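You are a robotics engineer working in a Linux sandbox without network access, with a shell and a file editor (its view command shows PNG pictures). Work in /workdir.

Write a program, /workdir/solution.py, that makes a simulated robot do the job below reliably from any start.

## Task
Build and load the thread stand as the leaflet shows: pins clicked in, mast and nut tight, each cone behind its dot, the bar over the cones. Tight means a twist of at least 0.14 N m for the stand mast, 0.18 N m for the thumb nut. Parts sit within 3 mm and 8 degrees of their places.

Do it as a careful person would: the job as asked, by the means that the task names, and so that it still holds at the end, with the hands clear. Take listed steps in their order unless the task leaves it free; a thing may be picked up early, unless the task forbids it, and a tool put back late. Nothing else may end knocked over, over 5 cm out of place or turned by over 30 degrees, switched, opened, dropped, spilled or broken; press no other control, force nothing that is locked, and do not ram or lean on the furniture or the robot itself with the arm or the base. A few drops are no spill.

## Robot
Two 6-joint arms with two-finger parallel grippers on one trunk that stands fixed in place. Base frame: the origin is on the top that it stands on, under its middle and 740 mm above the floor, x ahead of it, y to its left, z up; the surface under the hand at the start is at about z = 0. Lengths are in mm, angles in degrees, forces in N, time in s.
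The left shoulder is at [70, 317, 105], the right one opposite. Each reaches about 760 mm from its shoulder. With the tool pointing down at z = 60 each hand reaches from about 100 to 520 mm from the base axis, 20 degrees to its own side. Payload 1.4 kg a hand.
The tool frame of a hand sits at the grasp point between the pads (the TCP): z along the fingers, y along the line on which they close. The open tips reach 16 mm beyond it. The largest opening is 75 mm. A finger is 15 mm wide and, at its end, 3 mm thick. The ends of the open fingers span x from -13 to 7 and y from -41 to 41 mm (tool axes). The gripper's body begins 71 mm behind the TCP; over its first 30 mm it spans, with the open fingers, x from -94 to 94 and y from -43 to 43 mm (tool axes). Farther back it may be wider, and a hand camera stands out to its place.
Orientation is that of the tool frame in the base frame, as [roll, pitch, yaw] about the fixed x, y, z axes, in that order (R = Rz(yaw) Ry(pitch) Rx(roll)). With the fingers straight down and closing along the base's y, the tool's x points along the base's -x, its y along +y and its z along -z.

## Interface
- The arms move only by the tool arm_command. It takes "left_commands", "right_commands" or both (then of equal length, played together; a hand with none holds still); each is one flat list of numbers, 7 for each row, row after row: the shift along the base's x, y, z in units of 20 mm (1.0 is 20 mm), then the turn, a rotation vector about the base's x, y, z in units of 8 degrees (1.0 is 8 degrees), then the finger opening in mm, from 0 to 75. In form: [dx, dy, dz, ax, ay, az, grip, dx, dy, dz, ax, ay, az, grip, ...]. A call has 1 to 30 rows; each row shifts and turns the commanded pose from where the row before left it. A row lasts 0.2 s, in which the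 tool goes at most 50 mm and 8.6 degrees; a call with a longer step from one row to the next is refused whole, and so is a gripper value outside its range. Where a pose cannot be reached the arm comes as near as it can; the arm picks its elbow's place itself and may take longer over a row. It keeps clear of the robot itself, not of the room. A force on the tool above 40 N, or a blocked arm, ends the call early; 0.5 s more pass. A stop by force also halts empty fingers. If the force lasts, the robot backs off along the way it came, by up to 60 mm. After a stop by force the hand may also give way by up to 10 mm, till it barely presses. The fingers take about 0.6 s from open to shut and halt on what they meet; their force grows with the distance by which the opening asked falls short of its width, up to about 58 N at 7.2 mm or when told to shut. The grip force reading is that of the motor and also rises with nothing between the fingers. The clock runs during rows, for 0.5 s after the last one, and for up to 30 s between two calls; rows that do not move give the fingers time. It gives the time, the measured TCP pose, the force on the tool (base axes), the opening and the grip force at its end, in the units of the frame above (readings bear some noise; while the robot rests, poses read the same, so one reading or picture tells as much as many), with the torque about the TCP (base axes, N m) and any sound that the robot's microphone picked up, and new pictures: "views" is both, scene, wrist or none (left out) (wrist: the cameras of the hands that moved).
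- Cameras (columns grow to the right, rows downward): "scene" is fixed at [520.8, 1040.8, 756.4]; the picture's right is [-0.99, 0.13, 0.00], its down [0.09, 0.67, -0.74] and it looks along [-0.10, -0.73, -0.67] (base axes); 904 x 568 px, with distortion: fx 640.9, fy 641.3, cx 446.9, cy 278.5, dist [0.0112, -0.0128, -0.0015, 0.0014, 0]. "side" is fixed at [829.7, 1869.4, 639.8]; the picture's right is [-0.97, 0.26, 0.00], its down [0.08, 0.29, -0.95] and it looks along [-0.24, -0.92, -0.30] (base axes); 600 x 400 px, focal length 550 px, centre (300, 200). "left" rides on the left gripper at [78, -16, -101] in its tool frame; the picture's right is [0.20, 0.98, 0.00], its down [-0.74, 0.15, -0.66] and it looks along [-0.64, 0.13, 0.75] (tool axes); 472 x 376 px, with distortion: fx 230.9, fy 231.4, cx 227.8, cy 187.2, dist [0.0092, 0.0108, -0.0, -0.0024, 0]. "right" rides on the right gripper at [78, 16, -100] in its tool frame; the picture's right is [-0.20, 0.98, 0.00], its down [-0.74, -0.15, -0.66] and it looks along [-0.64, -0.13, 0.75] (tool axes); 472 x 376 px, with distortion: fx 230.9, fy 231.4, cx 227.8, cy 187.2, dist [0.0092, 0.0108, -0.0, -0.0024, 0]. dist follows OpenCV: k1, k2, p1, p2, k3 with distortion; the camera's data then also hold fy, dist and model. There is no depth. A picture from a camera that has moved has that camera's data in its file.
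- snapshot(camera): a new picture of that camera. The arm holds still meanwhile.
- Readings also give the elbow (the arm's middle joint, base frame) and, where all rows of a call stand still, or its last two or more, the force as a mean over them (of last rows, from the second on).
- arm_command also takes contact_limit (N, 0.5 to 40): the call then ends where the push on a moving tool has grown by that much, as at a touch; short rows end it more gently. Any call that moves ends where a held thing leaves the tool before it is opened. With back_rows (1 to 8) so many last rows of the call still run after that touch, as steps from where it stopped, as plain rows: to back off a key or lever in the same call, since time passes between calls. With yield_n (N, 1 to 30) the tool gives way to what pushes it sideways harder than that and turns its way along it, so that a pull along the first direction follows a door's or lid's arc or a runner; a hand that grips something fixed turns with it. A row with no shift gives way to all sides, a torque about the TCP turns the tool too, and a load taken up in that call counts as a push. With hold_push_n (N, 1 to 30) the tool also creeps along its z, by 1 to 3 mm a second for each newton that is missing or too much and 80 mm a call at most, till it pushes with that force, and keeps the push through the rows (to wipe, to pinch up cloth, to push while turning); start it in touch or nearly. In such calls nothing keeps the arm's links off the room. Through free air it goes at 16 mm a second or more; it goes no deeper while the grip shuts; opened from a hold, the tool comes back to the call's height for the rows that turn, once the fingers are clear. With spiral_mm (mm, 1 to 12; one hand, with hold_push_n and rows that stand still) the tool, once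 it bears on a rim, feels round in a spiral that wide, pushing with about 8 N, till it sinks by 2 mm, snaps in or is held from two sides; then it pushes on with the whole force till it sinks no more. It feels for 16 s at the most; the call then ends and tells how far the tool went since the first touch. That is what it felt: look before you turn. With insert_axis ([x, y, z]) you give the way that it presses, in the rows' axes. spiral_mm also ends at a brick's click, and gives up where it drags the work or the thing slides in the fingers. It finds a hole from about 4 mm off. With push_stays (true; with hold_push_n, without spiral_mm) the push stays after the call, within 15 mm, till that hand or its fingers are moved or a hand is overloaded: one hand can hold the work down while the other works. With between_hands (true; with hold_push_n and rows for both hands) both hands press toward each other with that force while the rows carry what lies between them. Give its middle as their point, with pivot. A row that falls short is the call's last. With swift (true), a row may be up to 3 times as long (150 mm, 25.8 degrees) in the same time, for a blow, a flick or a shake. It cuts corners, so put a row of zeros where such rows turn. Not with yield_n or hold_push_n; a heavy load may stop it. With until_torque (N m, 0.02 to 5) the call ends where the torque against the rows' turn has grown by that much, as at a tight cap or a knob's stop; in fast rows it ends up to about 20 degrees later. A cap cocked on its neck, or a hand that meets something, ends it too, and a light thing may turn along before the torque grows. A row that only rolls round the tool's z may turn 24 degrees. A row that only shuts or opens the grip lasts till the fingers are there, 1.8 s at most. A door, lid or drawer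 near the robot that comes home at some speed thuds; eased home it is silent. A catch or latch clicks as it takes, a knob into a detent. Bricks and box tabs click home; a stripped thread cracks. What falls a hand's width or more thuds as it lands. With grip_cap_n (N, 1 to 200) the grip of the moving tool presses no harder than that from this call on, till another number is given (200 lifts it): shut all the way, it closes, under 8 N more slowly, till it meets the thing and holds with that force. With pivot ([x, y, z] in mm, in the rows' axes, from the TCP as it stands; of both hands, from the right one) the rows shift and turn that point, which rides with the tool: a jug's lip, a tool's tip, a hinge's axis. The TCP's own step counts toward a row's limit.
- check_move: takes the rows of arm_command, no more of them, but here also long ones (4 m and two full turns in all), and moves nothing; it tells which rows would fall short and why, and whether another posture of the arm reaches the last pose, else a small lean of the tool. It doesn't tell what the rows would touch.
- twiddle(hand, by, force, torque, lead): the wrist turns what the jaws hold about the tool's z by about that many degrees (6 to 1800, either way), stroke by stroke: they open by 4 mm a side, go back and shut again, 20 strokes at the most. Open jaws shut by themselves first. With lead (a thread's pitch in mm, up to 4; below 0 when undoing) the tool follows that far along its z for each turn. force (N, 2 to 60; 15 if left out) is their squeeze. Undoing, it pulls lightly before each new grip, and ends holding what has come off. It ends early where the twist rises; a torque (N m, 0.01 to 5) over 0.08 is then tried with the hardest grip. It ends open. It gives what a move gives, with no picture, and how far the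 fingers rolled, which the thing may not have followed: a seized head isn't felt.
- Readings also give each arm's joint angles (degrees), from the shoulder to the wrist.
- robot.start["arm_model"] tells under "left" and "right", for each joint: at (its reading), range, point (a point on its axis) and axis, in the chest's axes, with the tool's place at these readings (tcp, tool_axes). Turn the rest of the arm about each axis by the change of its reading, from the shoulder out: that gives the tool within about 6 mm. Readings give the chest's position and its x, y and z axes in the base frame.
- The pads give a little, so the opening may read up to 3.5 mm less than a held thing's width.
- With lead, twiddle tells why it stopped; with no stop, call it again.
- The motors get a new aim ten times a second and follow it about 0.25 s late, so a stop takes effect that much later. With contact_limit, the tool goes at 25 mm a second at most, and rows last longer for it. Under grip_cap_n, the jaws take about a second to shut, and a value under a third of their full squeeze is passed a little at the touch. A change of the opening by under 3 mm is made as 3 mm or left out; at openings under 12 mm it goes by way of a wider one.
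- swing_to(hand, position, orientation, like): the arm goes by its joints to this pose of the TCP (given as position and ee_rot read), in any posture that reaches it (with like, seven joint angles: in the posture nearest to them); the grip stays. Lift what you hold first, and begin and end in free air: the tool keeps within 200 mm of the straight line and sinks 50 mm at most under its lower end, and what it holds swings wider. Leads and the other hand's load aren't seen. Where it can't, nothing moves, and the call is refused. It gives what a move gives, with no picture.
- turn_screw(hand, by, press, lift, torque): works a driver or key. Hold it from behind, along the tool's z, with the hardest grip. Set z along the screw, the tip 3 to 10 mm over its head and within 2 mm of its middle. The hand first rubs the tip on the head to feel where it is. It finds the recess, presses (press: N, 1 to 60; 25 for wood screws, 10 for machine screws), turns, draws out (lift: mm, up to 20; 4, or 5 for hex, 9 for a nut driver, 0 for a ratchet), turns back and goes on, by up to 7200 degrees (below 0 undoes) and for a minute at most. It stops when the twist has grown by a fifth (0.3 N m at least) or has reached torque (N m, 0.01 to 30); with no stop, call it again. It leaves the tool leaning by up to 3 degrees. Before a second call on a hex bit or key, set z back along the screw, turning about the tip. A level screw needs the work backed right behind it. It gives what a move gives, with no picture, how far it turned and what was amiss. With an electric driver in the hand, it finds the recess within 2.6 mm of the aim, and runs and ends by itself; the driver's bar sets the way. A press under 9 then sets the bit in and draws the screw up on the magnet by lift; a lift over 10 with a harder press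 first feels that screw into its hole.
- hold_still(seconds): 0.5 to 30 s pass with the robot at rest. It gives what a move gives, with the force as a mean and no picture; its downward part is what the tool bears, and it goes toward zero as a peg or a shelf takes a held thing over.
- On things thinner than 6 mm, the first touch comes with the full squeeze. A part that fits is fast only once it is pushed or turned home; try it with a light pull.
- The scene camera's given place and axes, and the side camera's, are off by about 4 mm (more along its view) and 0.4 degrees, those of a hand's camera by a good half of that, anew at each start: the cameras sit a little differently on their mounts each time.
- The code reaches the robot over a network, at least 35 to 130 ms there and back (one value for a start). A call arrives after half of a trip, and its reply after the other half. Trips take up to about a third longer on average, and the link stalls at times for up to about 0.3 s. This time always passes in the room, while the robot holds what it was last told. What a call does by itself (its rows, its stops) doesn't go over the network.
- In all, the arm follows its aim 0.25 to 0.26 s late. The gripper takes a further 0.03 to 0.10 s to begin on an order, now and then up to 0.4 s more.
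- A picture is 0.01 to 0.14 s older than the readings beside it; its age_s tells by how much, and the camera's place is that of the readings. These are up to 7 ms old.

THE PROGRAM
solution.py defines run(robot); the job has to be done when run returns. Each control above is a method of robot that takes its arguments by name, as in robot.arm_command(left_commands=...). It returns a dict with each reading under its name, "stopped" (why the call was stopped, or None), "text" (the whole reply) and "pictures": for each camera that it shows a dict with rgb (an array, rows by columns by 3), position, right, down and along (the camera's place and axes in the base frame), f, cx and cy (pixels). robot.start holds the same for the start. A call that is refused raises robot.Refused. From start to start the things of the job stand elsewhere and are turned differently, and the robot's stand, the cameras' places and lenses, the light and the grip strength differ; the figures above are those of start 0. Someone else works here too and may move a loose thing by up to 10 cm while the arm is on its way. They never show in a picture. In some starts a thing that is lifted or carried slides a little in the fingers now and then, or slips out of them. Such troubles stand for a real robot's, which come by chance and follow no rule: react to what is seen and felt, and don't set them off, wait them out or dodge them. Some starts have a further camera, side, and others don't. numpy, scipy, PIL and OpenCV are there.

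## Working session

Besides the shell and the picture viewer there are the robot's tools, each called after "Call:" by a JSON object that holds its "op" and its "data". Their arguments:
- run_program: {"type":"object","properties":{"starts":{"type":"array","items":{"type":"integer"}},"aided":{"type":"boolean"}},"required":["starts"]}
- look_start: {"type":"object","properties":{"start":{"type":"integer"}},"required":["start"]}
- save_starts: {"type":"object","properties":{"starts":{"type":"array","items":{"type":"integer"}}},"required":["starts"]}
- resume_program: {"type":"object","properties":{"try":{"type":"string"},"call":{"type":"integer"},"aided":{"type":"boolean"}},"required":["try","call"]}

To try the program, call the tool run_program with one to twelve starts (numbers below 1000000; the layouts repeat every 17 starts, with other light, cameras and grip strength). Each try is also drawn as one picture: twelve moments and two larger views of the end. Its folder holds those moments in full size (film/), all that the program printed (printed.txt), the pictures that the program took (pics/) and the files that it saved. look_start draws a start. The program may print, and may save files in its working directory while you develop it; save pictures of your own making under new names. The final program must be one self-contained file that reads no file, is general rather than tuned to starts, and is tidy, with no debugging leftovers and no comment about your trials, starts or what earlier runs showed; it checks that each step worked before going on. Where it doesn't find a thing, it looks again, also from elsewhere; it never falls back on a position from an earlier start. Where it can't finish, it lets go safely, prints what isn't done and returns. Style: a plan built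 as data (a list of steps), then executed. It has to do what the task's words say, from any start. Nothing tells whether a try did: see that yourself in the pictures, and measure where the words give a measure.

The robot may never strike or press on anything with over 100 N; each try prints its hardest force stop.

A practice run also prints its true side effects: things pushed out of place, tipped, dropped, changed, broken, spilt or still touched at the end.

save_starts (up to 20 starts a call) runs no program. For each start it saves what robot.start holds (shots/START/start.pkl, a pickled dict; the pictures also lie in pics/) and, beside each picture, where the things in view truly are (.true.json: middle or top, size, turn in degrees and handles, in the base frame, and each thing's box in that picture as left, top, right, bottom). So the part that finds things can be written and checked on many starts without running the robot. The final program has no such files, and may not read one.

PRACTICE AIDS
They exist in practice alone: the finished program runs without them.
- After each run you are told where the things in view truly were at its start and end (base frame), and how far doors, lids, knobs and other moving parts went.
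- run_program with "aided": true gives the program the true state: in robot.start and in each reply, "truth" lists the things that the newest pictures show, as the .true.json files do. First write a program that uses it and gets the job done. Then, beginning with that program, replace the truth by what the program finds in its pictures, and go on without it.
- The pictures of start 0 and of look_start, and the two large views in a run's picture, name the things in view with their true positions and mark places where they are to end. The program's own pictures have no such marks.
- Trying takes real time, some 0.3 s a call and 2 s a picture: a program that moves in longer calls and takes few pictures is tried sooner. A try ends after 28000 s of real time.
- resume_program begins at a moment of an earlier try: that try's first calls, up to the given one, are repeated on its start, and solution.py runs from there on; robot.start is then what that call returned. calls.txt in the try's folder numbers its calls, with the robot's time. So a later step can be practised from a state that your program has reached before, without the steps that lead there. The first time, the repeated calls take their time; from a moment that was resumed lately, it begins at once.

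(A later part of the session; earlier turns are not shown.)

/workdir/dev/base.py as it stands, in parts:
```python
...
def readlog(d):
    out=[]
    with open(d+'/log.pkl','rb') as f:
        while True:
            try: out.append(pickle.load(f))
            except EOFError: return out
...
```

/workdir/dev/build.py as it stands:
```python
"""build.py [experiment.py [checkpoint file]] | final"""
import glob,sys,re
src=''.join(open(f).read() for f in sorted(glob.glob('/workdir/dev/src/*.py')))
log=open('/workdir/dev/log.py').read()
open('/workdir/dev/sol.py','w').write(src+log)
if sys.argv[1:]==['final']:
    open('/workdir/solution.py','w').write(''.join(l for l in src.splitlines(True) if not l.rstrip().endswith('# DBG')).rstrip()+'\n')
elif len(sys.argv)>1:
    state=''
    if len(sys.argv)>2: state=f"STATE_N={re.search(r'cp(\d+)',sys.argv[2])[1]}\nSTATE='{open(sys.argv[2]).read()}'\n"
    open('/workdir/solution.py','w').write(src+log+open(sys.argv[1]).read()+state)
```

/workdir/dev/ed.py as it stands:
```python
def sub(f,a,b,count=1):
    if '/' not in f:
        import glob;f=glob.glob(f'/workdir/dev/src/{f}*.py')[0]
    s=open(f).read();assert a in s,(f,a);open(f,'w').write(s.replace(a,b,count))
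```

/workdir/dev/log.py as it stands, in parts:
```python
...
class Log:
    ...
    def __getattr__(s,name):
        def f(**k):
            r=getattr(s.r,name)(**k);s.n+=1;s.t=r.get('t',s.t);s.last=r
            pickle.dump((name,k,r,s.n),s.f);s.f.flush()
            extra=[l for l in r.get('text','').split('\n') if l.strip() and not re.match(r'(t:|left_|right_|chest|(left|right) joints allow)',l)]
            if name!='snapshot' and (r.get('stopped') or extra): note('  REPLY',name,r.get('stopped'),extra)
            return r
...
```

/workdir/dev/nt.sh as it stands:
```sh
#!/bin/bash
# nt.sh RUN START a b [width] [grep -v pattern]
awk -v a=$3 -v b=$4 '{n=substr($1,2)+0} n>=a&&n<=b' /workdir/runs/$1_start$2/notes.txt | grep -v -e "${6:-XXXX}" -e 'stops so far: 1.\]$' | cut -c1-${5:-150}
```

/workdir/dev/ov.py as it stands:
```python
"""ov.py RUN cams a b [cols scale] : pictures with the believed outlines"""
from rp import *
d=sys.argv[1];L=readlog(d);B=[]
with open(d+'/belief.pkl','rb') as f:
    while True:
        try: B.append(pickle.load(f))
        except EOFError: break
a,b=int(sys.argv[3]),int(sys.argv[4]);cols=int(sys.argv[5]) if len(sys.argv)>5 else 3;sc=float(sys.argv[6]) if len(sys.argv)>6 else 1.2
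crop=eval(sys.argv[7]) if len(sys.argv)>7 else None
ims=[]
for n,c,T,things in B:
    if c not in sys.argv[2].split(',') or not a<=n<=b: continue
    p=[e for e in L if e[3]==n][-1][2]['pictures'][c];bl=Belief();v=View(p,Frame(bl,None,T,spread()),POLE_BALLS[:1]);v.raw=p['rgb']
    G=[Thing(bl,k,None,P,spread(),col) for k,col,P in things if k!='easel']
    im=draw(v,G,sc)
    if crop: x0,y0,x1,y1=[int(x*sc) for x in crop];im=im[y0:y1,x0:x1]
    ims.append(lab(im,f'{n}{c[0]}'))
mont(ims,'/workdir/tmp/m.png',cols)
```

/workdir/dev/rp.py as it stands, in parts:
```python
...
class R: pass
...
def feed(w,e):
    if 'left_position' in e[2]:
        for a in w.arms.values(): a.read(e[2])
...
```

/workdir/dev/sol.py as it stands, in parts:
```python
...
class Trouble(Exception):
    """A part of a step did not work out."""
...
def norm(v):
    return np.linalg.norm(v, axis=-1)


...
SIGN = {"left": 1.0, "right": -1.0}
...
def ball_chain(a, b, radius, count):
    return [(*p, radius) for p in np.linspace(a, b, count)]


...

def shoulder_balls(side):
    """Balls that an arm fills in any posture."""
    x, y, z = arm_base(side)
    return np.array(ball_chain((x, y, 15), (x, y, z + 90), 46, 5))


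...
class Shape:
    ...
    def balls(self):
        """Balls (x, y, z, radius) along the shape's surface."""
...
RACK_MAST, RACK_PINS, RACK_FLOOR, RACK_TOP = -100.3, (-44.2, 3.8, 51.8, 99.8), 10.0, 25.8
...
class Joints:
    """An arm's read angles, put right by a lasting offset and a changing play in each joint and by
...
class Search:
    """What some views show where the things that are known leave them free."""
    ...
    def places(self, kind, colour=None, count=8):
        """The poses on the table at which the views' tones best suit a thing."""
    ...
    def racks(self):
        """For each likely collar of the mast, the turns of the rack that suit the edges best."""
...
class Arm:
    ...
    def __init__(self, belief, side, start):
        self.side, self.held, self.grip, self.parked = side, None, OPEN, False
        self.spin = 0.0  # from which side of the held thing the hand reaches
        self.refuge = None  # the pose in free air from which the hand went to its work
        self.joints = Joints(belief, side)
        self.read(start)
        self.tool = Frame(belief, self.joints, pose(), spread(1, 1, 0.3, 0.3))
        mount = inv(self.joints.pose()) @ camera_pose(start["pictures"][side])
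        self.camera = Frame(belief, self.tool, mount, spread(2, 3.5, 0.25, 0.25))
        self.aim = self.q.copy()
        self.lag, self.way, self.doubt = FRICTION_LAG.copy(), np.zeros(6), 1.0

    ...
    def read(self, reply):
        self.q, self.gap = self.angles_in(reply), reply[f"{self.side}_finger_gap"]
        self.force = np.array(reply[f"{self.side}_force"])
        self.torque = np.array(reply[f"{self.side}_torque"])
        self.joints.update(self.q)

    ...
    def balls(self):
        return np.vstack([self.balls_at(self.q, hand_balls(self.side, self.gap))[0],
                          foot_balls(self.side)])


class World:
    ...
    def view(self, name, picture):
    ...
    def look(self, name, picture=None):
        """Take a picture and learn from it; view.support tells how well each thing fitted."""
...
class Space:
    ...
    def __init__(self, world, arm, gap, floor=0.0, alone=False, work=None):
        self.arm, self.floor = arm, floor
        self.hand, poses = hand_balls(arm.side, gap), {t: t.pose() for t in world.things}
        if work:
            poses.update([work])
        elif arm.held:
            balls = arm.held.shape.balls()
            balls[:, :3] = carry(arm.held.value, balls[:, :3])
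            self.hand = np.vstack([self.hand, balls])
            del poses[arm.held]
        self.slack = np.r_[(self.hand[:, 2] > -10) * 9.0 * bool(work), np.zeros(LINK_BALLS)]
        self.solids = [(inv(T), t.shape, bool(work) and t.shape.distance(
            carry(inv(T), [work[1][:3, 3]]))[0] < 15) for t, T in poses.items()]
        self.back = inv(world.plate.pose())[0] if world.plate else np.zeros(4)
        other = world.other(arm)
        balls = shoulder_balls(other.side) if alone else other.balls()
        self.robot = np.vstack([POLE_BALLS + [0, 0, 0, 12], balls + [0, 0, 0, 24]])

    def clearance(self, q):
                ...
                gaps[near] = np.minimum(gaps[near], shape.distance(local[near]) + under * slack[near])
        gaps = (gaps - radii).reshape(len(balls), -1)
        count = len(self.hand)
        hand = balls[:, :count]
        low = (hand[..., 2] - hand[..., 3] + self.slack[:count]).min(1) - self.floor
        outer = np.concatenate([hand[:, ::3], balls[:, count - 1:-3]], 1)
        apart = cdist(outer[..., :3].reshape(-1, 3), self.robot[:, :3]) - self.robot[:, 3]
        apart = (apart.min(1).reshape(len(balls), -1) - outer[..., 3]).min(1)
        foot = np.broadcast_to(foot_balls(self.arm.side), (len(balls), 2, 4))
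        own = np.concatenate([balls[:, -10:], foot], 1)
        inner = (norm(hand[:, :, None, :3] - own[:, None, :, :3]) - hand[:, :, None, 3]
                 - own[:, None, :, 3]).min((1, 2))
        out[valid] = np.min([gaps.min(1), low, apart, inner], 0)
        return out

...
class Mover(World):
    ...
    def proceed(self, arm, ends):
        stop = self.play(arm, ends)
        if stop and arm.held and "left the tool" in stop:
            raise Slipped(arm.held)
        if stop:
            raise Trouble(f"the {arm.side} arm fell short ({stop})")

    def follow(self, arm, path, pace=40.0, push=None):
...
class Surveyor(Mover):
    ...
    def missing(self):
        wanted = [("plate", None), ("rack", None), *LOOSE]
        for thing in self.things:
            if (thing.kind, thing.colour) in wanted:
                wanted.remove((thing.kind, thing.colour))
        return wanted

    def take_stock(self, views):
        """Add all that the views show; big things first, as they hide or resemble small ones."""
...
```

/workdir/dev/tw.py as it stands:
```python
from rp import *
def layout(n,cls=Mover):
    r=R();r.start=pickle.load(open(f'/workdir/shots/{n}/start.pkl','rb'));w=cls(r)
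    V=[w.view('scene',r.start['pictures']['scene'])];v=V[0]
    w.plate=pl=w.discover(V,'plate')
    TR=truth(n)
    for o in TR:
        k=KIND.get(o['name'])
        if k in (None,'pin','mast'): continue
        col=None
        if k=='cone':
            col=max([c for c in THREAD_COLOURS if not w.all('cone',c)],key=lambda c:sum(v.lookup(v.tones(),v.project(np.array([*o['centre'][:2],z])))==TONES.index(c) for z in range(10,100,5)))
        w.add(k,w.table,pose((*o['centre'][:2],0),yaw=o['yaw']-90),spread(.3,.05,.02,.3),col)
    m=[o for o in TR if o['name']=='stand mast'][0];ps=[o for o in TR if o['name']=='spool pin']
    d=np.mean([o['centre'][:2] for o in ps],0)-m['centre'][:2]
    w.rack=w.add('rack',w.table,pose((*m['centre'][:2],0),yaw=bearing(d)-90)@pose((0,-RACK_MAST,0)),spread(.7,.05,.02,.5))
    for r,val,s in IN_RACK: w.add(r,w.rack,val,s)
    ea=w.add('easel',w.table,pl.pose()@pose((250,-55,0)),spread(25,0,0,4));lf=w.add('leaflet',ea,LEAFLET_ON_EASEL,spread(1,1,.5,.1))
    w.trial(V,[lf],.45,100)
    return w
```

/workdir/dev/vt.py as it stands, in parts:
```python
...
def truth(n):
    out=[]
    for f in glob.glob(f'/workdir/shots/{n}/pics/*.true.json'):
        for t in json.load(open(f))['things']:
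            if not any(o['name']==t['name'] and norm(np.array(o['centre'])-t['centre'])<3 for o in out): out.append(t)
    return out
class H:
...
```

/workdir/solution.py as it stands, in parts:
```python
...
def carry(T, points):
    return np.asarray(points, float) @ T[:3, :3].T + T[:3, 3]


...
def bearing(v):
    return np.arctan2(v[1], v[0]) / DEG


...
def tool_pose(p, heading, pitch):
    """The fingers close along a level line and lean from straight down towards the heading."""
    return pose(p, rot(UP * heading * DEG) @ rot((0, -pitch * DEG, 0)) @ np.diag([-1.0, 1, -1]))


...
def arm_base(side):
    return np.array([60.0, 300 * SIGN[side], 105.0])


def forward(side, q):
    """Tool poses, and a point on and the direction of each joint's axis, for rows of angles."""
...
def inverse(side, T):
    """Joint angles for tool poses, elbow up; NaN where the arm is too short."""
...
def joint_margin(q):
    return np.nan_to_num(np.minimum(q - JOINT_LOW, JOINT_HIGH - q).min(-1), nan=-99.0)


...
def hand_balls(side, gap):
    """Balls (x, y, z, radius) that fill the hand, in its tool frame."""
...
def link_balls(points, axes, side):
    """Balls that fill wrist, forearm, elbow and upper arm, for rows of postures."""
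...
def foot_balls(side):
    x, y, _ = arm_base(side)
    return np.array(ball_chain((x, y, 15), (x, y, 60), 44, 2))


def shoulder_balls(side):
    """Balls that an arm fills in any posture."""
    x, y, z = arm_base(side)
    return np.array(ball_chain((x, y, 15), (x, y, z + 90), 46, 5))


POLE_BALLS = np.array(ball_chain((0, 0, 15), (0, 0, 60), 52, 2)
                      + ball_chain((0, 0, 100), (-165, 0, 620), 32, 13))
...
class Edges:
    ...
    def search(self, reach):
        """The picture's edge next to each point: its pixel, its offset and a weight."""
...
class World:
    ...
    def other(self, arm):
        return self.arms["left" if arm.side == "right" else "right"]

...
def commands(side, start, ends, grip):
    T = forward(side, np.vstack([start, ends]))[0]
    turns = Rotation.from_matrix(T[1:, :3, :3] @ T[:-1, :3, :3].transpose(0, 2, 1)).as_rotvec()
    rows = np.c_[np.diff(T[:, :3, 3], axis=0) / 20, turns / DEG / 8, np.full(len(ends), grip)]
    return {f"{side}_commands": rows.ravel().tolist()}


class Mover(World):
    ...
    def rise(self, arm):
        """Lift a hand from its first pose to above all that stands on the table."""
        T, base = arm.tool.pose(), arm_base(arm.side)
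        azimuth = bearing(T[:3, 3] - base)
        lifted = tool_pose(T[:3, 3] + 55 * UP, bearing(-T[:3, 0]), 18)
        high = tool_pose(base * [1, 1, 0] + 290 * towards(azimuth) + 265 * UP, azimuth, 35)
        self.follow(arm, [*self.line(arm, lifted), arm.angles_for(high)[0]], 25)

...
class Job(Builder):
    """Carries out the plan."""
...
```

```bash
cd /workdir && cat > tmp/e13.py <<'EOF'
def run(robot):
    r=Log(robot);w=r.w=Job(r)
    for arm in w.arms.values(): w.rise(arm)
    rng=np.random.default_rng(1);out=[]
    for side,arm in w.arms.items():
        n=0
        while n<450:
            p=rng.uniform((-20,-480,15),(300,480,260))
            az=bearing(p-arm_base(side))
            T=tool_pose(p,az+rng.normal()*55,rng.uniform(-20,60))
            q=inverse(side,T)[0]
            if not joint_margin(q)>2: continue
            ends=np.linspace(arm.aim,q,31)[1:]
            rep=robot.check_move(**commands(side,arm.aim,ends,rng.choice([40.,75.])*0+75.))
            out.append((side,arm.aim.copy(),q,rep['text'],w.other(arm).q.copy()));n+=1
            if n<3: print(rep)
    pickle.dump(out,open('guard.pkl','wb'))
EOF
sed -i "s/if l.strip() and not re.match(r'(t:|left_|right_|chest|/if l.strip() and not re.match(r'(t:|left_|right_|chest|stops so far|/" dev/log.py
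cp solution.py tmp/solution_020.py; python3 dev/build.py tmp/e13.py
```

```text
(no output)
```

Call:
{"op": "run_program", "data": {"starts": [14]}}

```text
start 14: the program ran to its end; ended at 111 s after 902 calls; force stops 0; side effects: none; picture: runs/021_start14/film.png
truly, at the start (base frame, mm): cone holder middle [197.0, -9.0, 20.0], turned -150.0 degrees; overlock cone middle [464.0, -462.0, 54.0], turned -102.0 degrees; cone holder middle [125.0, 165.0, 20.0], turned 40.0 degrees; overlock cone middle [368.0, -452.0, 54.0], turned 109.0 degrees; cone holder middle [437.0, 69.0, 20.0], turned 134.0 degrees; overlock cone middle [438.0, -565.0, 54.0], turned -86.0 degrees; cone holder middle [609.0, 137.0, 20.0], turned 179.0 degrees; overlock cone middle [349.0, -549.0, 54.0], turned -107.0 degrees; guide bar middle [205.0, -416.0, 5.0], turned -83.0 degrees; pin cushion middle [303.0, 217.0, 17.0], turned 23.0 degrees; spool pin middle [310.0, 104.0, 51.0], turned -91.0 degrees; spool pin middle [309.0, 56.0, 51.0], turned -91.0 degrees; spool pin middle [309.0, 8.0, 51.0], turned -91.0 degrees; spool pin middle [308.0, -40.0, 51.0], turned -91.0 degrees; stand mast middle [307.0, -96.0, 103.0], turned -91.0 degrees; thumb nut middle [303.0, -249.0, 9.0], turned -70.0 degrees
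truly, at the end (base frame, mm): cone holder middle [197.0, -9.0, 20.0], turned -150.0 degrees; overlock cone middle [464.0, -462.0, 54.0], turned -102.0 degrees; cone holder middle [125.0, 165.0, 20.0], turned 40.0 degrees; overlock cone middle [368.0, -452.0, 54.0], turned 109.0 degrees; cone holder middle [437.0, 69.0, 20.0], turned 134.0 degrees; overlock cone middle [438.0, -565.0, 54.0], turned -86.0 degrees; cone holder middle [609.0, 137.0, 20.0], turned 179.0 degrees; overlock cone middle [349.0, -549.0, 54.0], turned -107.0 degrees; guide bar middle [205.0, -416.0, 5.0], turned -83.0 degrees; pin cushion middle [303.0, 217.0, 17.0], turned 23.0 degrees; spool pin middle [310.0, 104.0, 51.0], turned -91.0 degrees; spool pin middle [309.0, 56.0, 51.0], turned -91.0 degrees; spool pin middle [309.0, 8.0, 51.0], turned -91.0 degrees; spool pin middle [308.0, -40.0, 51.0], turned -91.0 degrees; stand mast middle [307.0, -96.0, 103.0], turned -91.0 degrees; thumb nut middle [303.0, -249.0, 9.0], turned -70.0 degrees
{'stopped': None, 'text': 'every row is in reach', 'every row is in reach': '', 'pictures': {}}
{'stopped': None, 'text': 'every row is in reach', 'every row is in reach': '', 'pictures': {}}
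{'stopped': None, 'text': 'every row is in reach', 'every row is in reach': '', 'pictures': {}}
{'stopped': None, 'text': "right hand would fall short: row 27, 28, 29, 30 (row 27: the arm would meet the robot's body; short by 7.0 mm and 1.0 degrees; no clear posture reaches the last pose from here)", 'right hand would fall short': "row 27, 28, 29, 30 (row 27: the arm would meet the robot's body; short by 7.0 mm and 1.0 degrees; no clear posture reaches the last pose from here)", 'pictures': {}}
```

```bash
cd /workdir && cp tmp/solution_020.py solution.py && cat > tmp/t36.py <<'EOF'
import sys;sys.path.insert(0,'/workdir/dev')
from rp import *
import collections,re
D=pickle.load(open('runs/021_start14/guard.pkl','rb'))
C=collections.Counter()
rows=[]
for side,a,q,text,oq in D:
    m=re.search(r'short: row ([\d, ]+) \(row (\d+): ([^;]*);',text)
    C[side,m[3] if m else text[:40]]+=1
    ends=np.linspace(a,q,31)
    k=int(m[2]) if m else 31
    rows.append((side,ends,k,m[3] if m else None))
print(C)
pickle.dump(rows,open('tmp/guard_rows.pkl','wb'))
for side,ends,k,why in rows[:450:6]:
    if why:
        qq=ends[k];T,P,A=forward(side,qq);H=hand_balls(side,75);H[:,:3]=carry(T[0],H[:,:3]);Lk=link_balls(P,A,side)[0]
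        out=''
        a=np.vstack([H,Lk[:3]])
        for name,b in (('pole',POLE_BALLS),('own',np.vstack([Lk[-10:],foot_balls(side)])),('oth',shoulder_balls('left' if side=='right' else 'right'))):
            aa=a if name!='own' else H
            DD=cdist(aa[:,:3],b[:,:3])-aa[:,3:]-b[:,3];i,j=np.unravel_index(DD.argmin(),DD.shape)
            out+=f' {name} {DD.min():.0f} b{i-len(H)} {aa[i].round()}'
        print(side[0],why[-12:],qq.round(),out)
EOF
OMP_NUM_THREADS=1 python3 tmp/t36.py
```

```text
Counter({('right', 'every row is in reach'): 347, ('left', 'every row is in reach'): 340, ('left', "the arm would meet the robot's body"): 93, ('right', "the arm would meet the robot's body"): 85, ('right', 'the arm would meet the other arm'): 18, ('left', 'the arm would meet the other arm'): 17})
l robot's body [-33. -36. 140.  75. 101.  88.]  pole 292 b-33 [125. 326. 128.  12.] own 1 b-40 [120. 340. 114.  10.] oth 533 b-1 [234. 273. 161.  20.]
l robot's body [88. 26. 91. 61. 88. 60.]  pole -2 b-57 [ 47. -28.  58.   4.] own 80 b-7 [ 72. -82. 214.  34.] oth 82 b0 [  73. -134.  211.   40.]
l robot's body [-78. -45. 136.  57.  88.  -4.]  pole 291 b-1 [ 79. 337. 168.  20.] own 2 b-1 [ 79. 337. 168.  20.] oth 571 b-1 [ 79. 337. 168.  20.]
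l robot's body [ 97.  20.  87.  74.  91. -44.]  pole -24 b-35 [ -3. -14. 140.  10.] own 70 b-7 [ 17. -59. 269.  34.] oth 122 b0 [  10. -111.  265.   40.]
l he other arm [ 87.  38.  45.  77.  80. -26.]  pole 98 b-1 [109. -47. 229.  20.] own 67 b-7 [  82. -143.  333.   34.] oth 40 b-30 [ 101. -222.  238.   12.]
l robot's body [ 93. -18. 121.  53.  86.  -9.]  pole -12 b-26 [-14.  27. 199.  12.] own 62 b-1 [ 54. 176. 185.  20.] oth 246 b-30 [ 83.   4. 200.  12.]
l robot's body [ 60. -50. 143.  48.  99.  11.]  pole 133 b-37 [117. 134. 140.  10.] own -6 b-1 [ 59. 237. 136.  20.] oth 355 b-26 [141. 106. 193.  12.]
l robot's body [ 86.  42.  69.  47. 138.  61.]  pole 116 b-1 [  57. -180.   60.   20.] own 91 b-7 [  92. -173.  200.   34.] oth 4 b0 [  98. -222.  217.   40.]
l robot's body [ 88.  -3. 117.  64.  63. -87.]  pole -29 b-83 [22. -1. 71.  2.] own 78 b-7 [ 70.  43. 252.  34.] oth 210 b0 [ 70.  -9. 251.  40.]
l robot's body [ 86.  -0. 121.  48. 100.  43.]  pole -10 b-45 [45. -6. 78.  7.] own 90 b-7 [ 79.  27. 226.  34.] oth 193 b0 [ 83. -24. 233.  40.]
l robot's body [ 90.   7. 103.  67.  83. -81.]  pole -7 b-14 [ 13.  -5. 186.  16.] own 76 b-7 [ 58.  -7. 268.  34.] oth 165 b0 [ 57. -59. 267.  40.]
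l robot's body [ 79.   6. 108.  66.  83.  52.]  pole -18 b-82 [32. -5. 75.  2.] own 76 b-7 [114.   9. 251.  34.] oth 185 b0 [124. -42. 246.  40.]
l robot's body [ 11. -48. 133.  77.  90.  -2.]  pole 230 b-37 [137. 236. 163.  10.] own -15 b-1 [ 39. 290. 198.  20.] oth 479 b-26 [189. 222. 199.  12.]
l robot's body [ 72. -59. 146.  71. 106.  38.]  pole 145 b-36 [ 82. 180. 123.  10.] own 4 b-33 [118. 273. 131.  12.] oth 404 b-26 [111. 160. 159.  12.]
l he other arm [85. 31. 74. 34. 96.  7.]  pole 80 b-1 [  72. -102.  145.   20.] own 97 b-7 [ 103. -152.  278.   34.] oth -7 b-26 [  78. -254.  211.   12.]
```

```bash
cd /workdir && cat > tmp/t37.py <<'EOF'
import sys;sys.path.insert(0,'/workdir/dev')
from rp import *
rows=pickle.load(open('tmp/guard_rows.pkl','rb'))
def marg(side,qq):
    T,P,A=forward(side,qq);H=hand_balls(side,75);H[:,:3]=carry(T[0],H[:,:3]);Lk=link_balls(P,A,side)[0]
    a=np.vstack([H,Lk[:-3]]);out=[]
    for name,b in (('pole',POLE_BALLS),('own',np.vstack([Lk[-10:],foot_balls(side)])),('oth',shoulder_balls('left' if side=='right' else 'right'))):
        aa=a if name!='own' else H
        DD=cdist(aa[:,:3],b[:,:3])-aa[:,3:]-b[:,3];i,j=np.unravel_index(DD.argmin(),DD.shape)
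        out.append((DD.min(),i-len(H),aa[i],b[j]))
    return out
res=[]
for side,ends,k,why in rows:
    if why and 'body' in why:
        m=marg(side,ends[k]);res.append((min(m[0][0]-12,m[1][0],m[2][0]-24),side,ends[k],m))
res.sort(key=lambda r:-r[0])
for s,side,q,m in res[:28]:
    b=min(m,key=lambda x:x[0])
    print('%.0f'%s,side[0],q.round(),[round(x[0]) for x in m],b[1],b[2].round(),b[3].round())
print(np.percentile([r[0] for r in res],[50,75,90,95]))
for q in ([81,50,46,77,92,66],):
    print([(round(x[0]),x[1],x[2].round(),x[3]) for x in marg('right',np.array(q,float))])
EOF
OMP_NUM_THREADS=1 python3 tmp/t37.py; python3 - <<'EOF'
import sys;sys.path.insert(0,'/workdir/dev')
from rp import *
L=readlog('/workdir/runs/020_start14')
for e in L:
    if e[3] in (297,298,304) and 'left_position' in e[2]: print(e[3],e[2]['left_joint angles'],e[2]['left_position'],e[2]['right_joint angles'],e[2]['right_position'],e[2]['right_elbow'])
EOF
```

```text
51 l [-74. -29. 149.  51.  40. -74.] [134, 51, 417] -13 [139. 399. 116.  16.] [ 66. 319. 105.  42.]
32 l [-86.  -3. 129.  72.  85.  16.] [247, 32, 526] -1 [123. 381. 189.  20.] [ 61. 314. 210.  42.]
31 l [ 95. -26. 147.  57.  60. -84.] [43, 33, 315] -29 [ 25. 203.  82.  12.] [ 58. 280. 105.  42.]
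25 l [ 89.  26. 107.   4. 130.  33.] [38, 105, 49] -1 [  38. -102.   27.   20.] [ 0.  0. 15. 52.]
24 r [-119.  -27.  140.   66.   89.   79.] [190, 24, 435] -32 [  20. -389.  115.   12.] [  50. -317.  105.   42.]
24 r [150. -38. 157.  52. 145.  78.] [62, 24, 372] -25 [  15. -213.   98.   16.] [  43. -290.  105.   42.]
20 l [-108.  -11.  134.   69.   86.   17.] [219, 20, 493] -1 [ 94. 378. 183.  20.] [ 57. 309. 157.  42.]
19 l [ 79. -34. 139.  68.  82. -51.] [100, 19, 339] -37 [ 60. 211. 116.  10.] [ 64. 280. 105.  42.]
16 r [ 88. -11. 134.  66.  86.  17.] [28, 23, 267] -1 [   4. -229.  174.   20.] [  60. -290.  157.   42.]
12 r [ 61. -36. 141.  67.  78. -66.] [132, 12, 364] -29 [  92. -222.  124.   12.] [  70. -282.  105.   42.]
12 l [ 57. -56. 161.  21.  77.  -9.] [88, 12, 331] -1 [ 95. 228.  62.  20.] [ 71. 283. 105.  42.]
12 l [-47. -30. 146.  64. 106.  92.] [136, 12, 439] -32 [108. 371.  96.  12.] [ 74. 315. 105.  42.]
11 r [ 52. -23. 146.  62.  85.  32.] [111, 11, 372] -33 [ 121. -243.   88.   12.] [  72. -284.  105.   42.]
11 r [ 92. -51. 155.  60. 140.  66.] [113, 11, 378] -25 [ 109. -236.  122.   16.] [  59. -280.  105.   42.]
10 l [ 70. -45. 143.  67.  78. -42.] [126, 10, 374] -1 [124. 303. 150.  20.] [ 54. 316. 142.  42.]
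10 r [-13. -28. 143.  65.  77.  49.] [190, 10, 442] -33 [ 143. -299.  108.   12.] [  79. -305.  105.   42.]
9 l [ -2. -36. 141.  68.  79. -70.] [208, 9, 496] -29 [140. 299. 124.  12.] [ 80. 301. 105.  42.]
8 r [ 36. -24. 143.  66.  80.  35.] [137, 8, 400] -33 [ 128. -253.  102.   12.] [  76. -288.  105.   42.]
8 l [  2. -40. 140.  70.  79. -51.] [218, 8, 479] -37 [133. 275. 117.  10.] [ 80. 299. 105.  42.]
6 r [ 20. -48. 132.  82.  79. -45.] [202, 6, 448] -69 [ 107. -253.  119.    2.] [  79. -293.  105.   42.]
6 r [ 44. -33. 137.  75.  93. -30.] [163, 6, 409] -45 [ 107. -242.  111.    7.] [  74. -286.  105.   42.]
6 l [ 91. -37. 134.  82. 103.  90.] [100, 6, 356] -49 [ 48. 231. 126.   7.] [ 60. 280. 105.  42.]
6 r [100. -37. 138.  73.  81. -60.] [78, 6, 350] -37 [  38. -229.  124.   10.] [  57. -280.  105.   42.]
5 l [ -28.  -26.  139.   81.   56. -115.] [172, 5, 478] -29 [134. 323. 119.  12.] [ 78. 309. 105.  42.]
5 r [-77. -38. 132.  80.  87. -51.] [98, 5, 375] -61 [  73. -368.  117.    3.] [  64. -320.  105.   42.]
4 l [ 72. -59. 146.  71. 106.  38.] [145, 4, 404] -33 [118. 273. 131.  12.] [ 66. 281. 105.  42.]
4 l [-103.  -35.  138.   61.   83.  -29.] [141, 4, 387] -1 [ 10. 329. 159.  20.] [ 62. 290. 148.  42.]
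3 r [-106.  -43.  137.   79.   89.  -79.] [130, 3, 359] -36 [  31. -357.  138.   10.] [  54. -319.  105.   42.]
[-8.61  0.21  7.82 13.04]
[(76, np.int64(8), array([ 95., -81., 275.,  56.]), array([-41.25,   0.  , 230.  ,  32.  ])), (67, np.int64(-7), array([135., 175., 239.,  34.]), array([117.72,  64.41, 318.91,  36.  ])), (24, np.int64(-29), array([ 93., 227., 130.,  12.]), array([ 60., 300., 150.,  46.]))]
297 [-18.8, -15.3, 0.0, 81.6, 70.8, 80.0, -9.5] [333.4, 369.7, 308.3] [80.6, 53.1, 0.0, 35.7, 83.9, 91.7, 65.4] [105.0, 186.3, 87.2] [98.0, -71.9, 264.0]
298 [-18.8, -15.3, 0.0, 81.6, 70.8, 80.0, -9.5] [333.4, 369.7, 308.3] [80.6, 50.0, 0.0, 45.8, 77.9, 91.8, 65.5] [104.2, 179.7, 67.9] [96.1, -81.0, 274.9]
304 [-18.8, -15.3, 0.0, 81.6, 70.8, 80.0, -9.5] [333.4, 369.7, 308.3] [80.5, 50.3, 0.0, 45.9, 76.6, 91.6, 65.7] [104.8, 184.8, 65.6] [97.0, -79.9, 274.1]
```

```bash
cd /workdir && cat > tmp/t38.py <<'EOF'
import sys;sys.path.insert(0,'/workdir/dev')
from rp import *
from scipy.optimize import minimize
rows=pickle.load(open('tmp/guard_rows.pkl','rb'))
X=[];Y=[]
for side,ends,k,why in rows:
    for j in range(max(1,k-3),min(k+1,31)):
        if j==k and 'body' not in why: continue
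        T,P,A=forward(side,ends[j]);H=hand_balls(side,75);H[:,:3]=carry(T[0],H[:,:3]);Lk=link_balls(P,A,side)[0]
        a=np.vstack([H,Lk]);a[:,1]*=SIGN[side];TT=T[0].copy()
        X.append((a,side,ends[j],TT));Y.append(j==k)
Y=np.array(Y);B=np.array([x[0] for x in X]);nh=len(H)
print(len(Y),Y.sum())
def seg(P,a,b):
    d=b-a;t=np.clip(((P-a)@d)/(d@d),0,1);return norm(P-a-t[...,None]*d)
own=np.array([(cdist(a[:nh,:3],a[-10:,:3])-a[:nh,3:]-a[-10:,3]).min() for a in B])
pole=np.array([(cdist(a[:-3,:3],POLE_BALLS[:,:3])-a[:-3,3:]-POLE_BALLS[:,3]).min() for a in B])
def sh(p,s):
    a=np.array([p[0],s*p[1],p[2]]);b=np.array([p[3],s*p[4],p[5]])
    n=nh if s>0 else nh+7
    return (seg(B[:,:n,:3],a,b)-B[:,:n,3]).min(1)-p[6]
def m(p): return np.min([sh(p,1),sh(p,-1),own-p[7],pole-p[8]],0)
def loss(p):
    z=m(p)/4;return (np.logaddexp(0,np.where(Y,z,-z))*np.where(Y,2,1)).sum()
r=minimize(loss,[60,300,60,60,300,105,60,-5,-5],method='Powell',options=dict(maxfev=3000));print(r.x.round(1),r.fun)
mm=m(r.x);print(np.sort(mm[Y])[-15:].round(),np.sort(mm[~Y])[:15].round())
for i in np.argsort(-mm*Y)[:8]: print(X[i][1],X[i][2].round(),mm[i].round(),X[i][3][:3,3].round())
EOF
OMP_NUM_THREADS=1 python3 tmp/t38.py
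```

```text
2878 178
[ 60.5 297.5  73.7  41.  336.3  16.5  75.1  -4.4  -8.9] 391.73833987704296
[ 6.  6.  7.  8.  8.  8.  8. 11. 12. 13. 14. 18. 19. 23. 28.] [-19. -16. -15. -13. -12. -12. -12. -10.  -9.  -8.  -8.  -8.  -7.  -7.  -7.]
right [ 88. -11. 134.  66.  86.  17.] 28.0 [  38. -171.   52.]
left [ 89.  26. 107.   4. 130.  33.] 23.0 [ 156. -177.   39.]
left [ 86.  42.  69.  47. 138.  61.] 19.0 [ 196. -198.   61.]
left [ 89.  20. 105.  16.  74. -19.] 18.0 [  36. -163.   47.]
left [ 95. -26. 147.  57.  60. -84.] 14.0 [  3. 153.  28.]
right [ 91.  44.  62.  77. 107.  99.] 13.0 [ 58. 150.  44.]
left [ 88.  -2. 116.  63.  95. -24.] 12.0 [100.  71.  84.]
left [ 79. -34. 139.  68.  82. -51.] 11.0 [ 95. 177.  75.]
```

```bash
cd /workdir && cat >> tmp/t38.py <<'EOF'
def m(p):
    a=np.array([p[0],p[1],p[2]]);b=np.array([p[0],p[1],p[3]]);out=[own-p[5],pole-p[6]]
    for s in (1,-1):
        n=nh if s>0 else nh+7
        out.append((seg(B[:,:n,:3],a*[1,s,1],b*[1,s,1])-B[:,:n,3]).min(1)-p[4])
    out.append((seg(B[:,:nh+7,:3],np.array([p[7],-p[10],p[8]]),np.array([p[7],p[10],p[8]]))-B[:,:nh+7,3]).min(1)-p[9])
    return np.min(out,0)
r=minimize(loss,[60,300,20,75,75,-5,-8,0,10,40,300],method='Powell',options=dict(maxfev=3000));print(r.x.round(1),r.fun)
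mm=m(r.x);print(np.sort(mm[Y])[-15:].round(),np.sort(mm[~Y])[:15].round())
for i in np.argsort(-mm*Y)[:8]: print(X[i][1],X[i][2].round(),mm[i].round(),X[i][3][:3,3].round())
EOF
OMP_NUM_THREADS=1 python3 tmp/t38.py | tail -10
```

```text
[ 57.5 301.9  68.8  68.8  79.3  -4.4  -9.4  -4.4  -8.3  38.7 300. ] 402.8077489546019
[ 6.  6.  7.  8.  8.  9.  9. 12. 13. 13. 15. 18. 21. 21. 27.] [-19. -15. -14. -12. -12. -11. -11. -10. -10. -10. -10. -10.  -9.  -9.  -9.]
left [-86.  -3. 129.  72.  85.  16.] 27.0 [ 96. 423.  58.]
left [-74. -29. 149.  51.  40. -74.] 21.0 [200. 423.  53.]
left [ 86.  42.  69.  47. 138.  61.] 21.0 [ 196. -198.   61.]
left [-108.  -11.  134.   69.   86.   17.] 18.0 [ 47. 417.  57.]
right [ 91.  44.  62.  77. 107.  99.] 15.0 [ 58. 150.  44.]
left [ 88.  -2. 116.  63.  95. -24.] 13.0 [100.  71.  84.]
left [ 79. -34. 139.  68.  82. -51.] 13.0 [ 95. 177.  75.]
right [-119.  -27.  140.   66.   89.   79.] 12.0 [  31. -446.   57.]
```

View /workdir/shots/14/pics/000_scene.png

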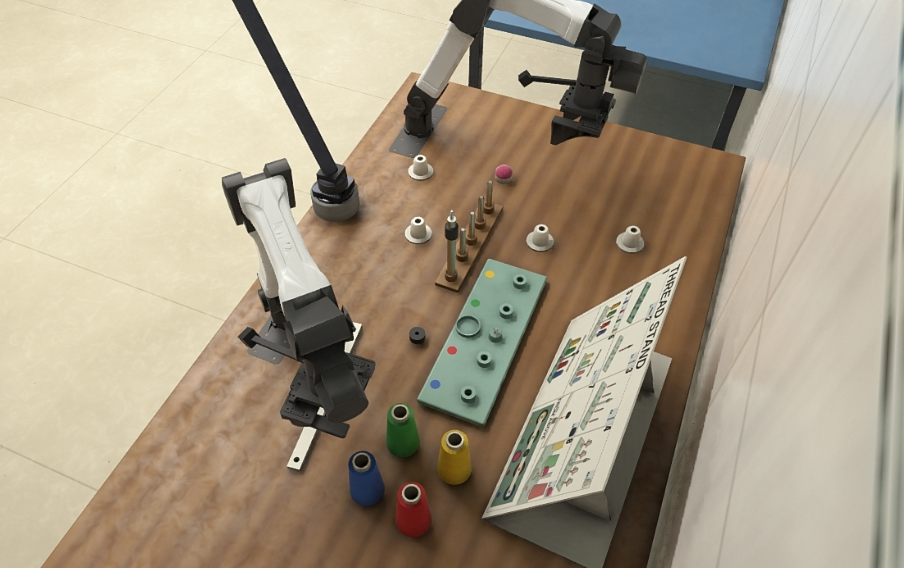

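```bash
cd /workdir && python3 - <<'EOF'
s=open('tmp/t38.py').read()
s=s[:s.index('def sh(p,s)')]+'''
def m(p):
    out=[own-p[4],pole-p[5]]
    for s in (1,-1):
        n=nh if s>0 else nh+7
        out.append((seg(B[:,:n,:3],np.array([p[0],s*300-p[1],p[2]]),np.array([p[0],s*300+p[1],p[2]]))-B[:,:n,3]).min(1)-p[3])
    return np.min(out,0)
def loss(p):
    z=m(p)/4;return (np.logaddexp(0,np.where(Y,z,-z))*np.where(Y,2,1)).sum()
r=minimize(loss,[60,50,40,75,-5,-8],method='Powell',options=dict(maxfev=3000));print(r.x.round(1),r.fun)
mm=m(r.x);print(np.sort(mm[Y])[-15:].round(),np.sort(mm[~Y])[:15].round())
for i in np.argsort(-mm*Y)[:8]: print(X[i][1],X[i][2].round(),mm[i].round(),X[i][3][:3,3].round())
'''
open('tmp/t38.py','w').write(s)
EOF
OMP_NUM_THREADS=1 python3 tmp/t38.py | tail -10
```

```text
[61.2 66.5 29.1 50.9 -0.4 -9.4] 330.2758614724528
[ 5.  5.  6.  6.  6.  6.  7.  7.  7.  8.  8.  9.  9. 10. 13.] [-12.  -9.  -9.  -9.  -9.  -8.  -8.  -8.  -8.  -7.  -7.  -7.  -7.  -7.  -7.]
left [ 88.  -2. 116.  63.  95. -24.] 13.0 [100.  71.  84.]
right [-13. -28. 143.  65.  77.  49.] 10.0 [ 187. -257.   60.]
left [ -2. -36. 141.  68.  79. -70.] 9.0 [191. 314.  68.]
left [ 93.  16.  78.  85.  92. -60.] 9.0 [ 89. -24. 160.]
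right [ 90.  -9. 124.  58.  90.  -8.] 8.0 [ 66. -90.  71.]
left [  2. -40. 140.  70.  79. -51.] 8.0 [175. 299.  77.]
left [88. 26. 91. 61. 88. 60.] 7.0 [ 27. -65.  45.]
right [ 20. -48. 132.  82.  79. -45.] 7.0 [ 144. -268.  123.]
```

```bash
cd /workdir && cat dev/ed.py && cat tmp/t20.py && python3 - <<'EOF'
import sys;sys.path.insert(0,'dev')
from ed import sub
sub('10','''def shoulder_balls(side):''','''def guard_balls(side):
    """The room round an arm's base plate that the robot keeps its hands out of."""
    x, y, _ = arm_base(side)
    return np.array(ball_chain((x, y - 66, 29), (x, y + 66, 29), 64, 5))


def shoulder_balls(side):''')
sub('60','''        self.robot = np.vstack([POLE_BALLS + [0, 0, 0, 12], balls + [0, 0, 0, 24]])
''','''        self.robot = np.vstack([POLE_BALLS + [0, 0, 0, 12], balls + [0, 0, 0, 24],
                                guard_balls(other.side)])
''')
sub('60','''        foot = np.broadcast_to(foot_balls(self.arm.side), (len(balls), 2, 4))
        own = np.concatenate([balls[:, -10:], foot], 1)
''','''        guard = np.tile(guard_balls(self.arm.side), (len(balls), 1, 1))
        own = np.concatenate([balls[:, -10:] + [0, 0, 0, 10], guard], 1)
''')
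sub('60','''        out[valid] = np.min([gaps.min(1), low, apart, inner], 0)
''','''        shunned = 2.5 * cdist(q[valid], self.arm.shunned).min(1, initial=99) - 15
        out[valid] = np.min([gaps.min(1), low, apart, inner, shunned], 0)
''')
sub('50','''        self.joints = Joints(belief, side)
''','''        self.shunned = np.zeros((0, 6))  # postures in which the robot would go no farther
        self.joints = Joints(belief, side)
''')
sub('60','''        if stop:
            raise Trouble(f"the {arm.side} arm fell short ({stop})")
''','''        if stop == "out of reach":
            arm.shunned = np.vstack([arm.shunned, arm.q])
        if stop:
            raise Trouble(f"the {arm.side} arm fell short ({stop})")
''')
EOF
python3 dev/build.py
```

```text
def sub(f,a,b,count=1):
    if '/' not in f:
        import glob;f=glob.glob(f'/workdir/dev/src/{f}*.py')[0]
    s=open(f).read();assert a in s,(f,a);open(f,'w').write(s.replace(a,b,count))
import sys;sys.path.insert(0,'/workdir/dev')
from tw import *
for n in map(int,sys.argv[1:]):
    w=layout(n,Job);w.dots=THREAD_COLOURS;t0=time.time();out=f'{n} y{w.plate.at()[1]:.0f}'
    for k,s in enumerate(PLAN):
        try:
            for i in range(3):
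                c=w.choose(s,PLAN[k+1:]);out+=f' {s.kind[:3]}:{c.take.arm.side[0]}{c.take.lean:.0f}/{c.merit:.0f}'
                c.thing.put(c.put.place.parent,c.put.place.value,spread())
                if c.thing.parent is w.plate: break
                out+='>'
            if s.kind=='bar': c.thing.value=pose(s.foot)
        except (Trouble,IndexError) as e:
            out+=f' {s.kind.upper()}!'
            P=[t for t in w.all(s.kind,None if s.dot is None else w.dots[s.dot]) if t.parent is not w.plate]
            if P: P[0].put(w.plate,pose(s.foot),spread())
    print(out,'%.0fs'%(time.time()-t0),flush=True)
```

```bash
cd /workdir && (OMP_NUM_THREADS=1 python3 tmp/t20.py 0 10 14 1 2 3 4 5 6 7 8 9 11 12 13 15 16 > tmp/plan.txt 2>&1 &) ; dev/nt.sh 020 11 0 30 200; dev/nt.sh 020 12 0 30 200; ls runs/020_start11/pics | head -30
```

```text
#3 t7 look scene 
#5 t12 look left pla291/0.9 lea87/1.0
#7 t18 look right pla257/0.9 lea156/1.0
#9 t24 look left 
#11 t29 look right pla59/1.0 lea38/0.8
#13 t36 look right lea51/1.0
#15 t44 look left pla162/0.9 lea49/1.0
#17 t49 look left pla315/0.8 lea74/0.9
#19 t56 look left 
#21 t62 look right pla76/0.7 lea36/0.8
#23 t70 look right lea28/1.0
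#25 t77 look right 
#27 t82 look left 
#27 t82 GIVING UP could not find: ['rack', 'holder', 'holder', 'holder', 'holder', 'cone', 'cone', 'cone', 'cone', 'bar', 'nut', 'cushion']
#3 t6 look scene 
#5 t12 look left pla350/0.9 lea125/0.8
#7 t18 look right pla356/0.9 lea79/0.9
#9 t24 look left hol41/0.9
#11 t29 look right lea36/1.0 con54/1.0 con26/1.0 con26/0.9 con65/1.0
#13 t34 look right pla60/1.0 lea47/1.0 pin31/0.9 hol45/0.9 hol43/0.9 hol39/0.9
#15 t38 look right rac77/0.7 pin34/0.9 pin33/1.0 hol42/0.9 hol41/0.9 hol36/0.9 cus40/0.9
#17 t40 look left hol29/1.0
#19 t46 look right lea41/1.0 con59/1.0 con32/1.0 con49/1.0 con61/1.0
#21 t52 look left pla229/1.0 lea39/1.0 rac33/0.8 mas88/0.9 pin20/0.9 con48/1.0 con52/1.0 con41/1.0 con40/1.0 bar104/1.0 nut29/0.9
#23 t55 look left pla274/0.9 lea36/1.0 rac158/0.8 mas54/0.9 pin31/0.8 pin31/0.9 pin33/1.0 con46/0.9 con39/0.8 con35/0.8 bar126/1.0 nut26/1.0
#25 t59 look right lea80/1.0 con56/0.9 con64/1.0
#27 t64 look right pla18/1.0 lea51/1.0 pin21/0.9 hol44/0.8 hol42/0.9 hol40/0.9
#27 t64 GIVING UP could not find: ['holder']
000_left.json
000_left.png
000_right.json
000_right.png
000_scene.json
000_scene.png
000_side.json
000_side.png
004_scene.json
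004_scene.png
007_left.json
007_left.png
010_right.json
010_right.png
013_left.json
013_left.png
016_right.json
016_right.png
019_right.json
019_right.png
022_left.json
022_left.png
025_left.json
025_left.png
028_left.json
028_left.png
031_right.json
031_right.png
034_right.json
034_right.png
```

View /workdir/shots/11/pics/000_scene.png

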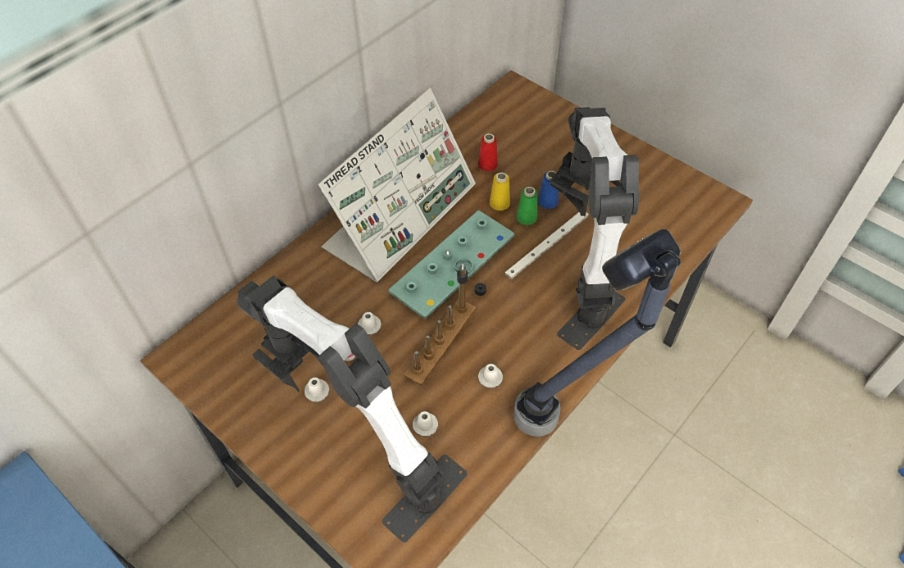

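```bash
cd /workdir && cat > tmp/t39.py <<'EOF'
import sys;sys.path.insert(0,'/workdir/dev')
from tw import *
d=sys.argv[1];L=readlog(d);n=int(d.split('start')[1])
r=R();r.start=L[0][2];w=Job(r)
V=[w.view('scene',r.start['pictures']['scene'])]
TR=truth(n);m=[o for o in TR if o['name']=='stand mast'][0];print(m['centre'],m['yaw'])
for e in L[1:]:
    if e[3]>int(sys.argv[2]): break
    feed(w,e)
    if e[0]=='snapshot':
        c=e[1]['camera'];V.append(w.look(c,e[2]['pictures'][c]))
        if w.plate and not w.rack:
            S=Search(V,w.things);print(e[3],c,[T[:2,3].round().tolist() for T in S.places('mast',count=6)],[(carry(T,(0,RACK_MAST,0))[:2].round().tolist(),round(bearing(T[:3,1]))) for T in S.racks()])
        w.take_stock(V);print(e[3],c,[k for k,_ in w.missing()])
pickle.dump(None,open('/tmp/x','wb'))
EOF
OMP_NUM_THREADS=1 python3 tmp/t39.py runs/020_start11 17 2>&1 | cut -c1-330; python3 dev/ov.py runs/020_start11 left,right 5 27 4 0.8
```

```text
[307.0, -104.0, 103.0] -80.0
3 scene ['rack', 'holder', 'holder', 'holder', 'holder', 'cone', 'cone', 'cone', 'cone', 'bar', 'nut', 'cushion']
5 left [[24.0, -148.0], [248.0, -108.0], [16.0, 260.0], [12.0, -340.0], [400.0, 528.0], [36.0, 388.0]] [([248.0, -108.0], 70), ([248.0, -108.0], -40), ([248.0, -108.0], -30), ([248.0, -108.0], -54), ([248.0, -108.0], 54), ([248.0, -108.0], 28)]
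5 left ['rack', 'holder', 'holder', 'holder', 'holder', 'cone', 'cone', 'cone', 'cone', 'bar', 'nut', 'cushion']
7 right [[248.0, -108.0], [20.0, -148.0], [16.0, 260.0], [16.0, -340.0], [400.0, 528.0], [36.0, 388.0]] [([248.0, -108.0], 68), ([248.0, -108.0], 30), ([248.0, -108.0], 78), ([248.0, -108.0], 26), ([248.0, -108.0], 62), ([248.0, -108.0], -40)]
7 right ['rack', 'holder', 'holder', 'holder', 'holder', 'cone', 'cone', 'cone', 'cone', 'bar', 'nut', 'cushion']
9 left [[248.0, -108.0], [20.0, -148.0], [16.0, 260.0], [16.0, -340.0], [36.0, 388.0], [20.0, -516.0]] [([248.0, -108.0], 68), ([248.0, -108.0], 30), ([248.0, -108.0], 78), ([248.0, -108.0], 26), ([248.0, -108.0], 62), ([248.0, -108.0], -40)]
9 left ['rack', 'holder', 'holder', 'holder', 'holder', 'cone', 'cone', 'cone', 'cone', 'bar', 'nut', 'cushion']
11 right [[248.0, -108.0], [20.0, -148.0], [16.0, 260.0], [12.0, -340.0], [36.0, 388.0], [20.0, -516.0]] [([248.0, -108.0], 74), ([248.0, -108.0], 78), ([248.0, -108.0], 68), ([248.0, -108.0], 84), ([248.0, -108.0], 62), ([248.0, -108.0], 34)]
11 right ['rack', 'holder', 'holder', 'holder', 'holder', 'cone', 'cone', 'cone', 'cone', 'bar', 'nut', 'cushion']
13 right [[24.0, -148.0], [248.0, -108.0], [16.0, 260.0], [12.0, -340.0], [36.0, 388.0], [84.0, 532.0]] [([248.0, -108.0], 72), ([248.0, -108.0], 78), ([248.0, -108.0], 68), ([248.0, -108.0], 84), ([248.0, -108.0], 62), ([248.0, -108.0], 36)]
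13 right ['rack', 'holder', 'holder', 'holder', 'holder', 'cone', 'cone', 'cone', 'cone', 'bar', 'nut', 'cushion']
15 left [[20.0, -148.0], [248.0, -108.0], [16.0, 260.0], [20.0, -516.0], [36.0, 388.0], [84.0, 532.0]] [([248.0, -108.0], 78), ([248.0, -108.0], 72), ([248.0, -108.0], -42), ([248.0, -108.0], 82), ([248.0, -108.0], -56), ([248.0, -108.0], 62)]
15 left ['rack', 'holder', 'holder', 'holder', 'holder', 'cone', 'cone', 'cone', 'cone', 'bar', 'nut', 'cushion']
17 left [[32.0, -148.0], [248.0, -108.0], [16.0, 260.0], [36.0, 388.0], [84.0, 532.0], [420.0, 524.0]] [([248.0, -108.0], 72), ([248.0, -108.0], 78), ([248.0, -108.0], 84), ([248.0, -108.0], -42), ([248.0, -108.0], 62), ([248.0, -108.0], -58)]
17 left ['rack', 'holder', 'holder', 'holder', 'holder', 'cone', 'cone', 'cone', 'cone', 'bar', 'nut', 'cushion']
```

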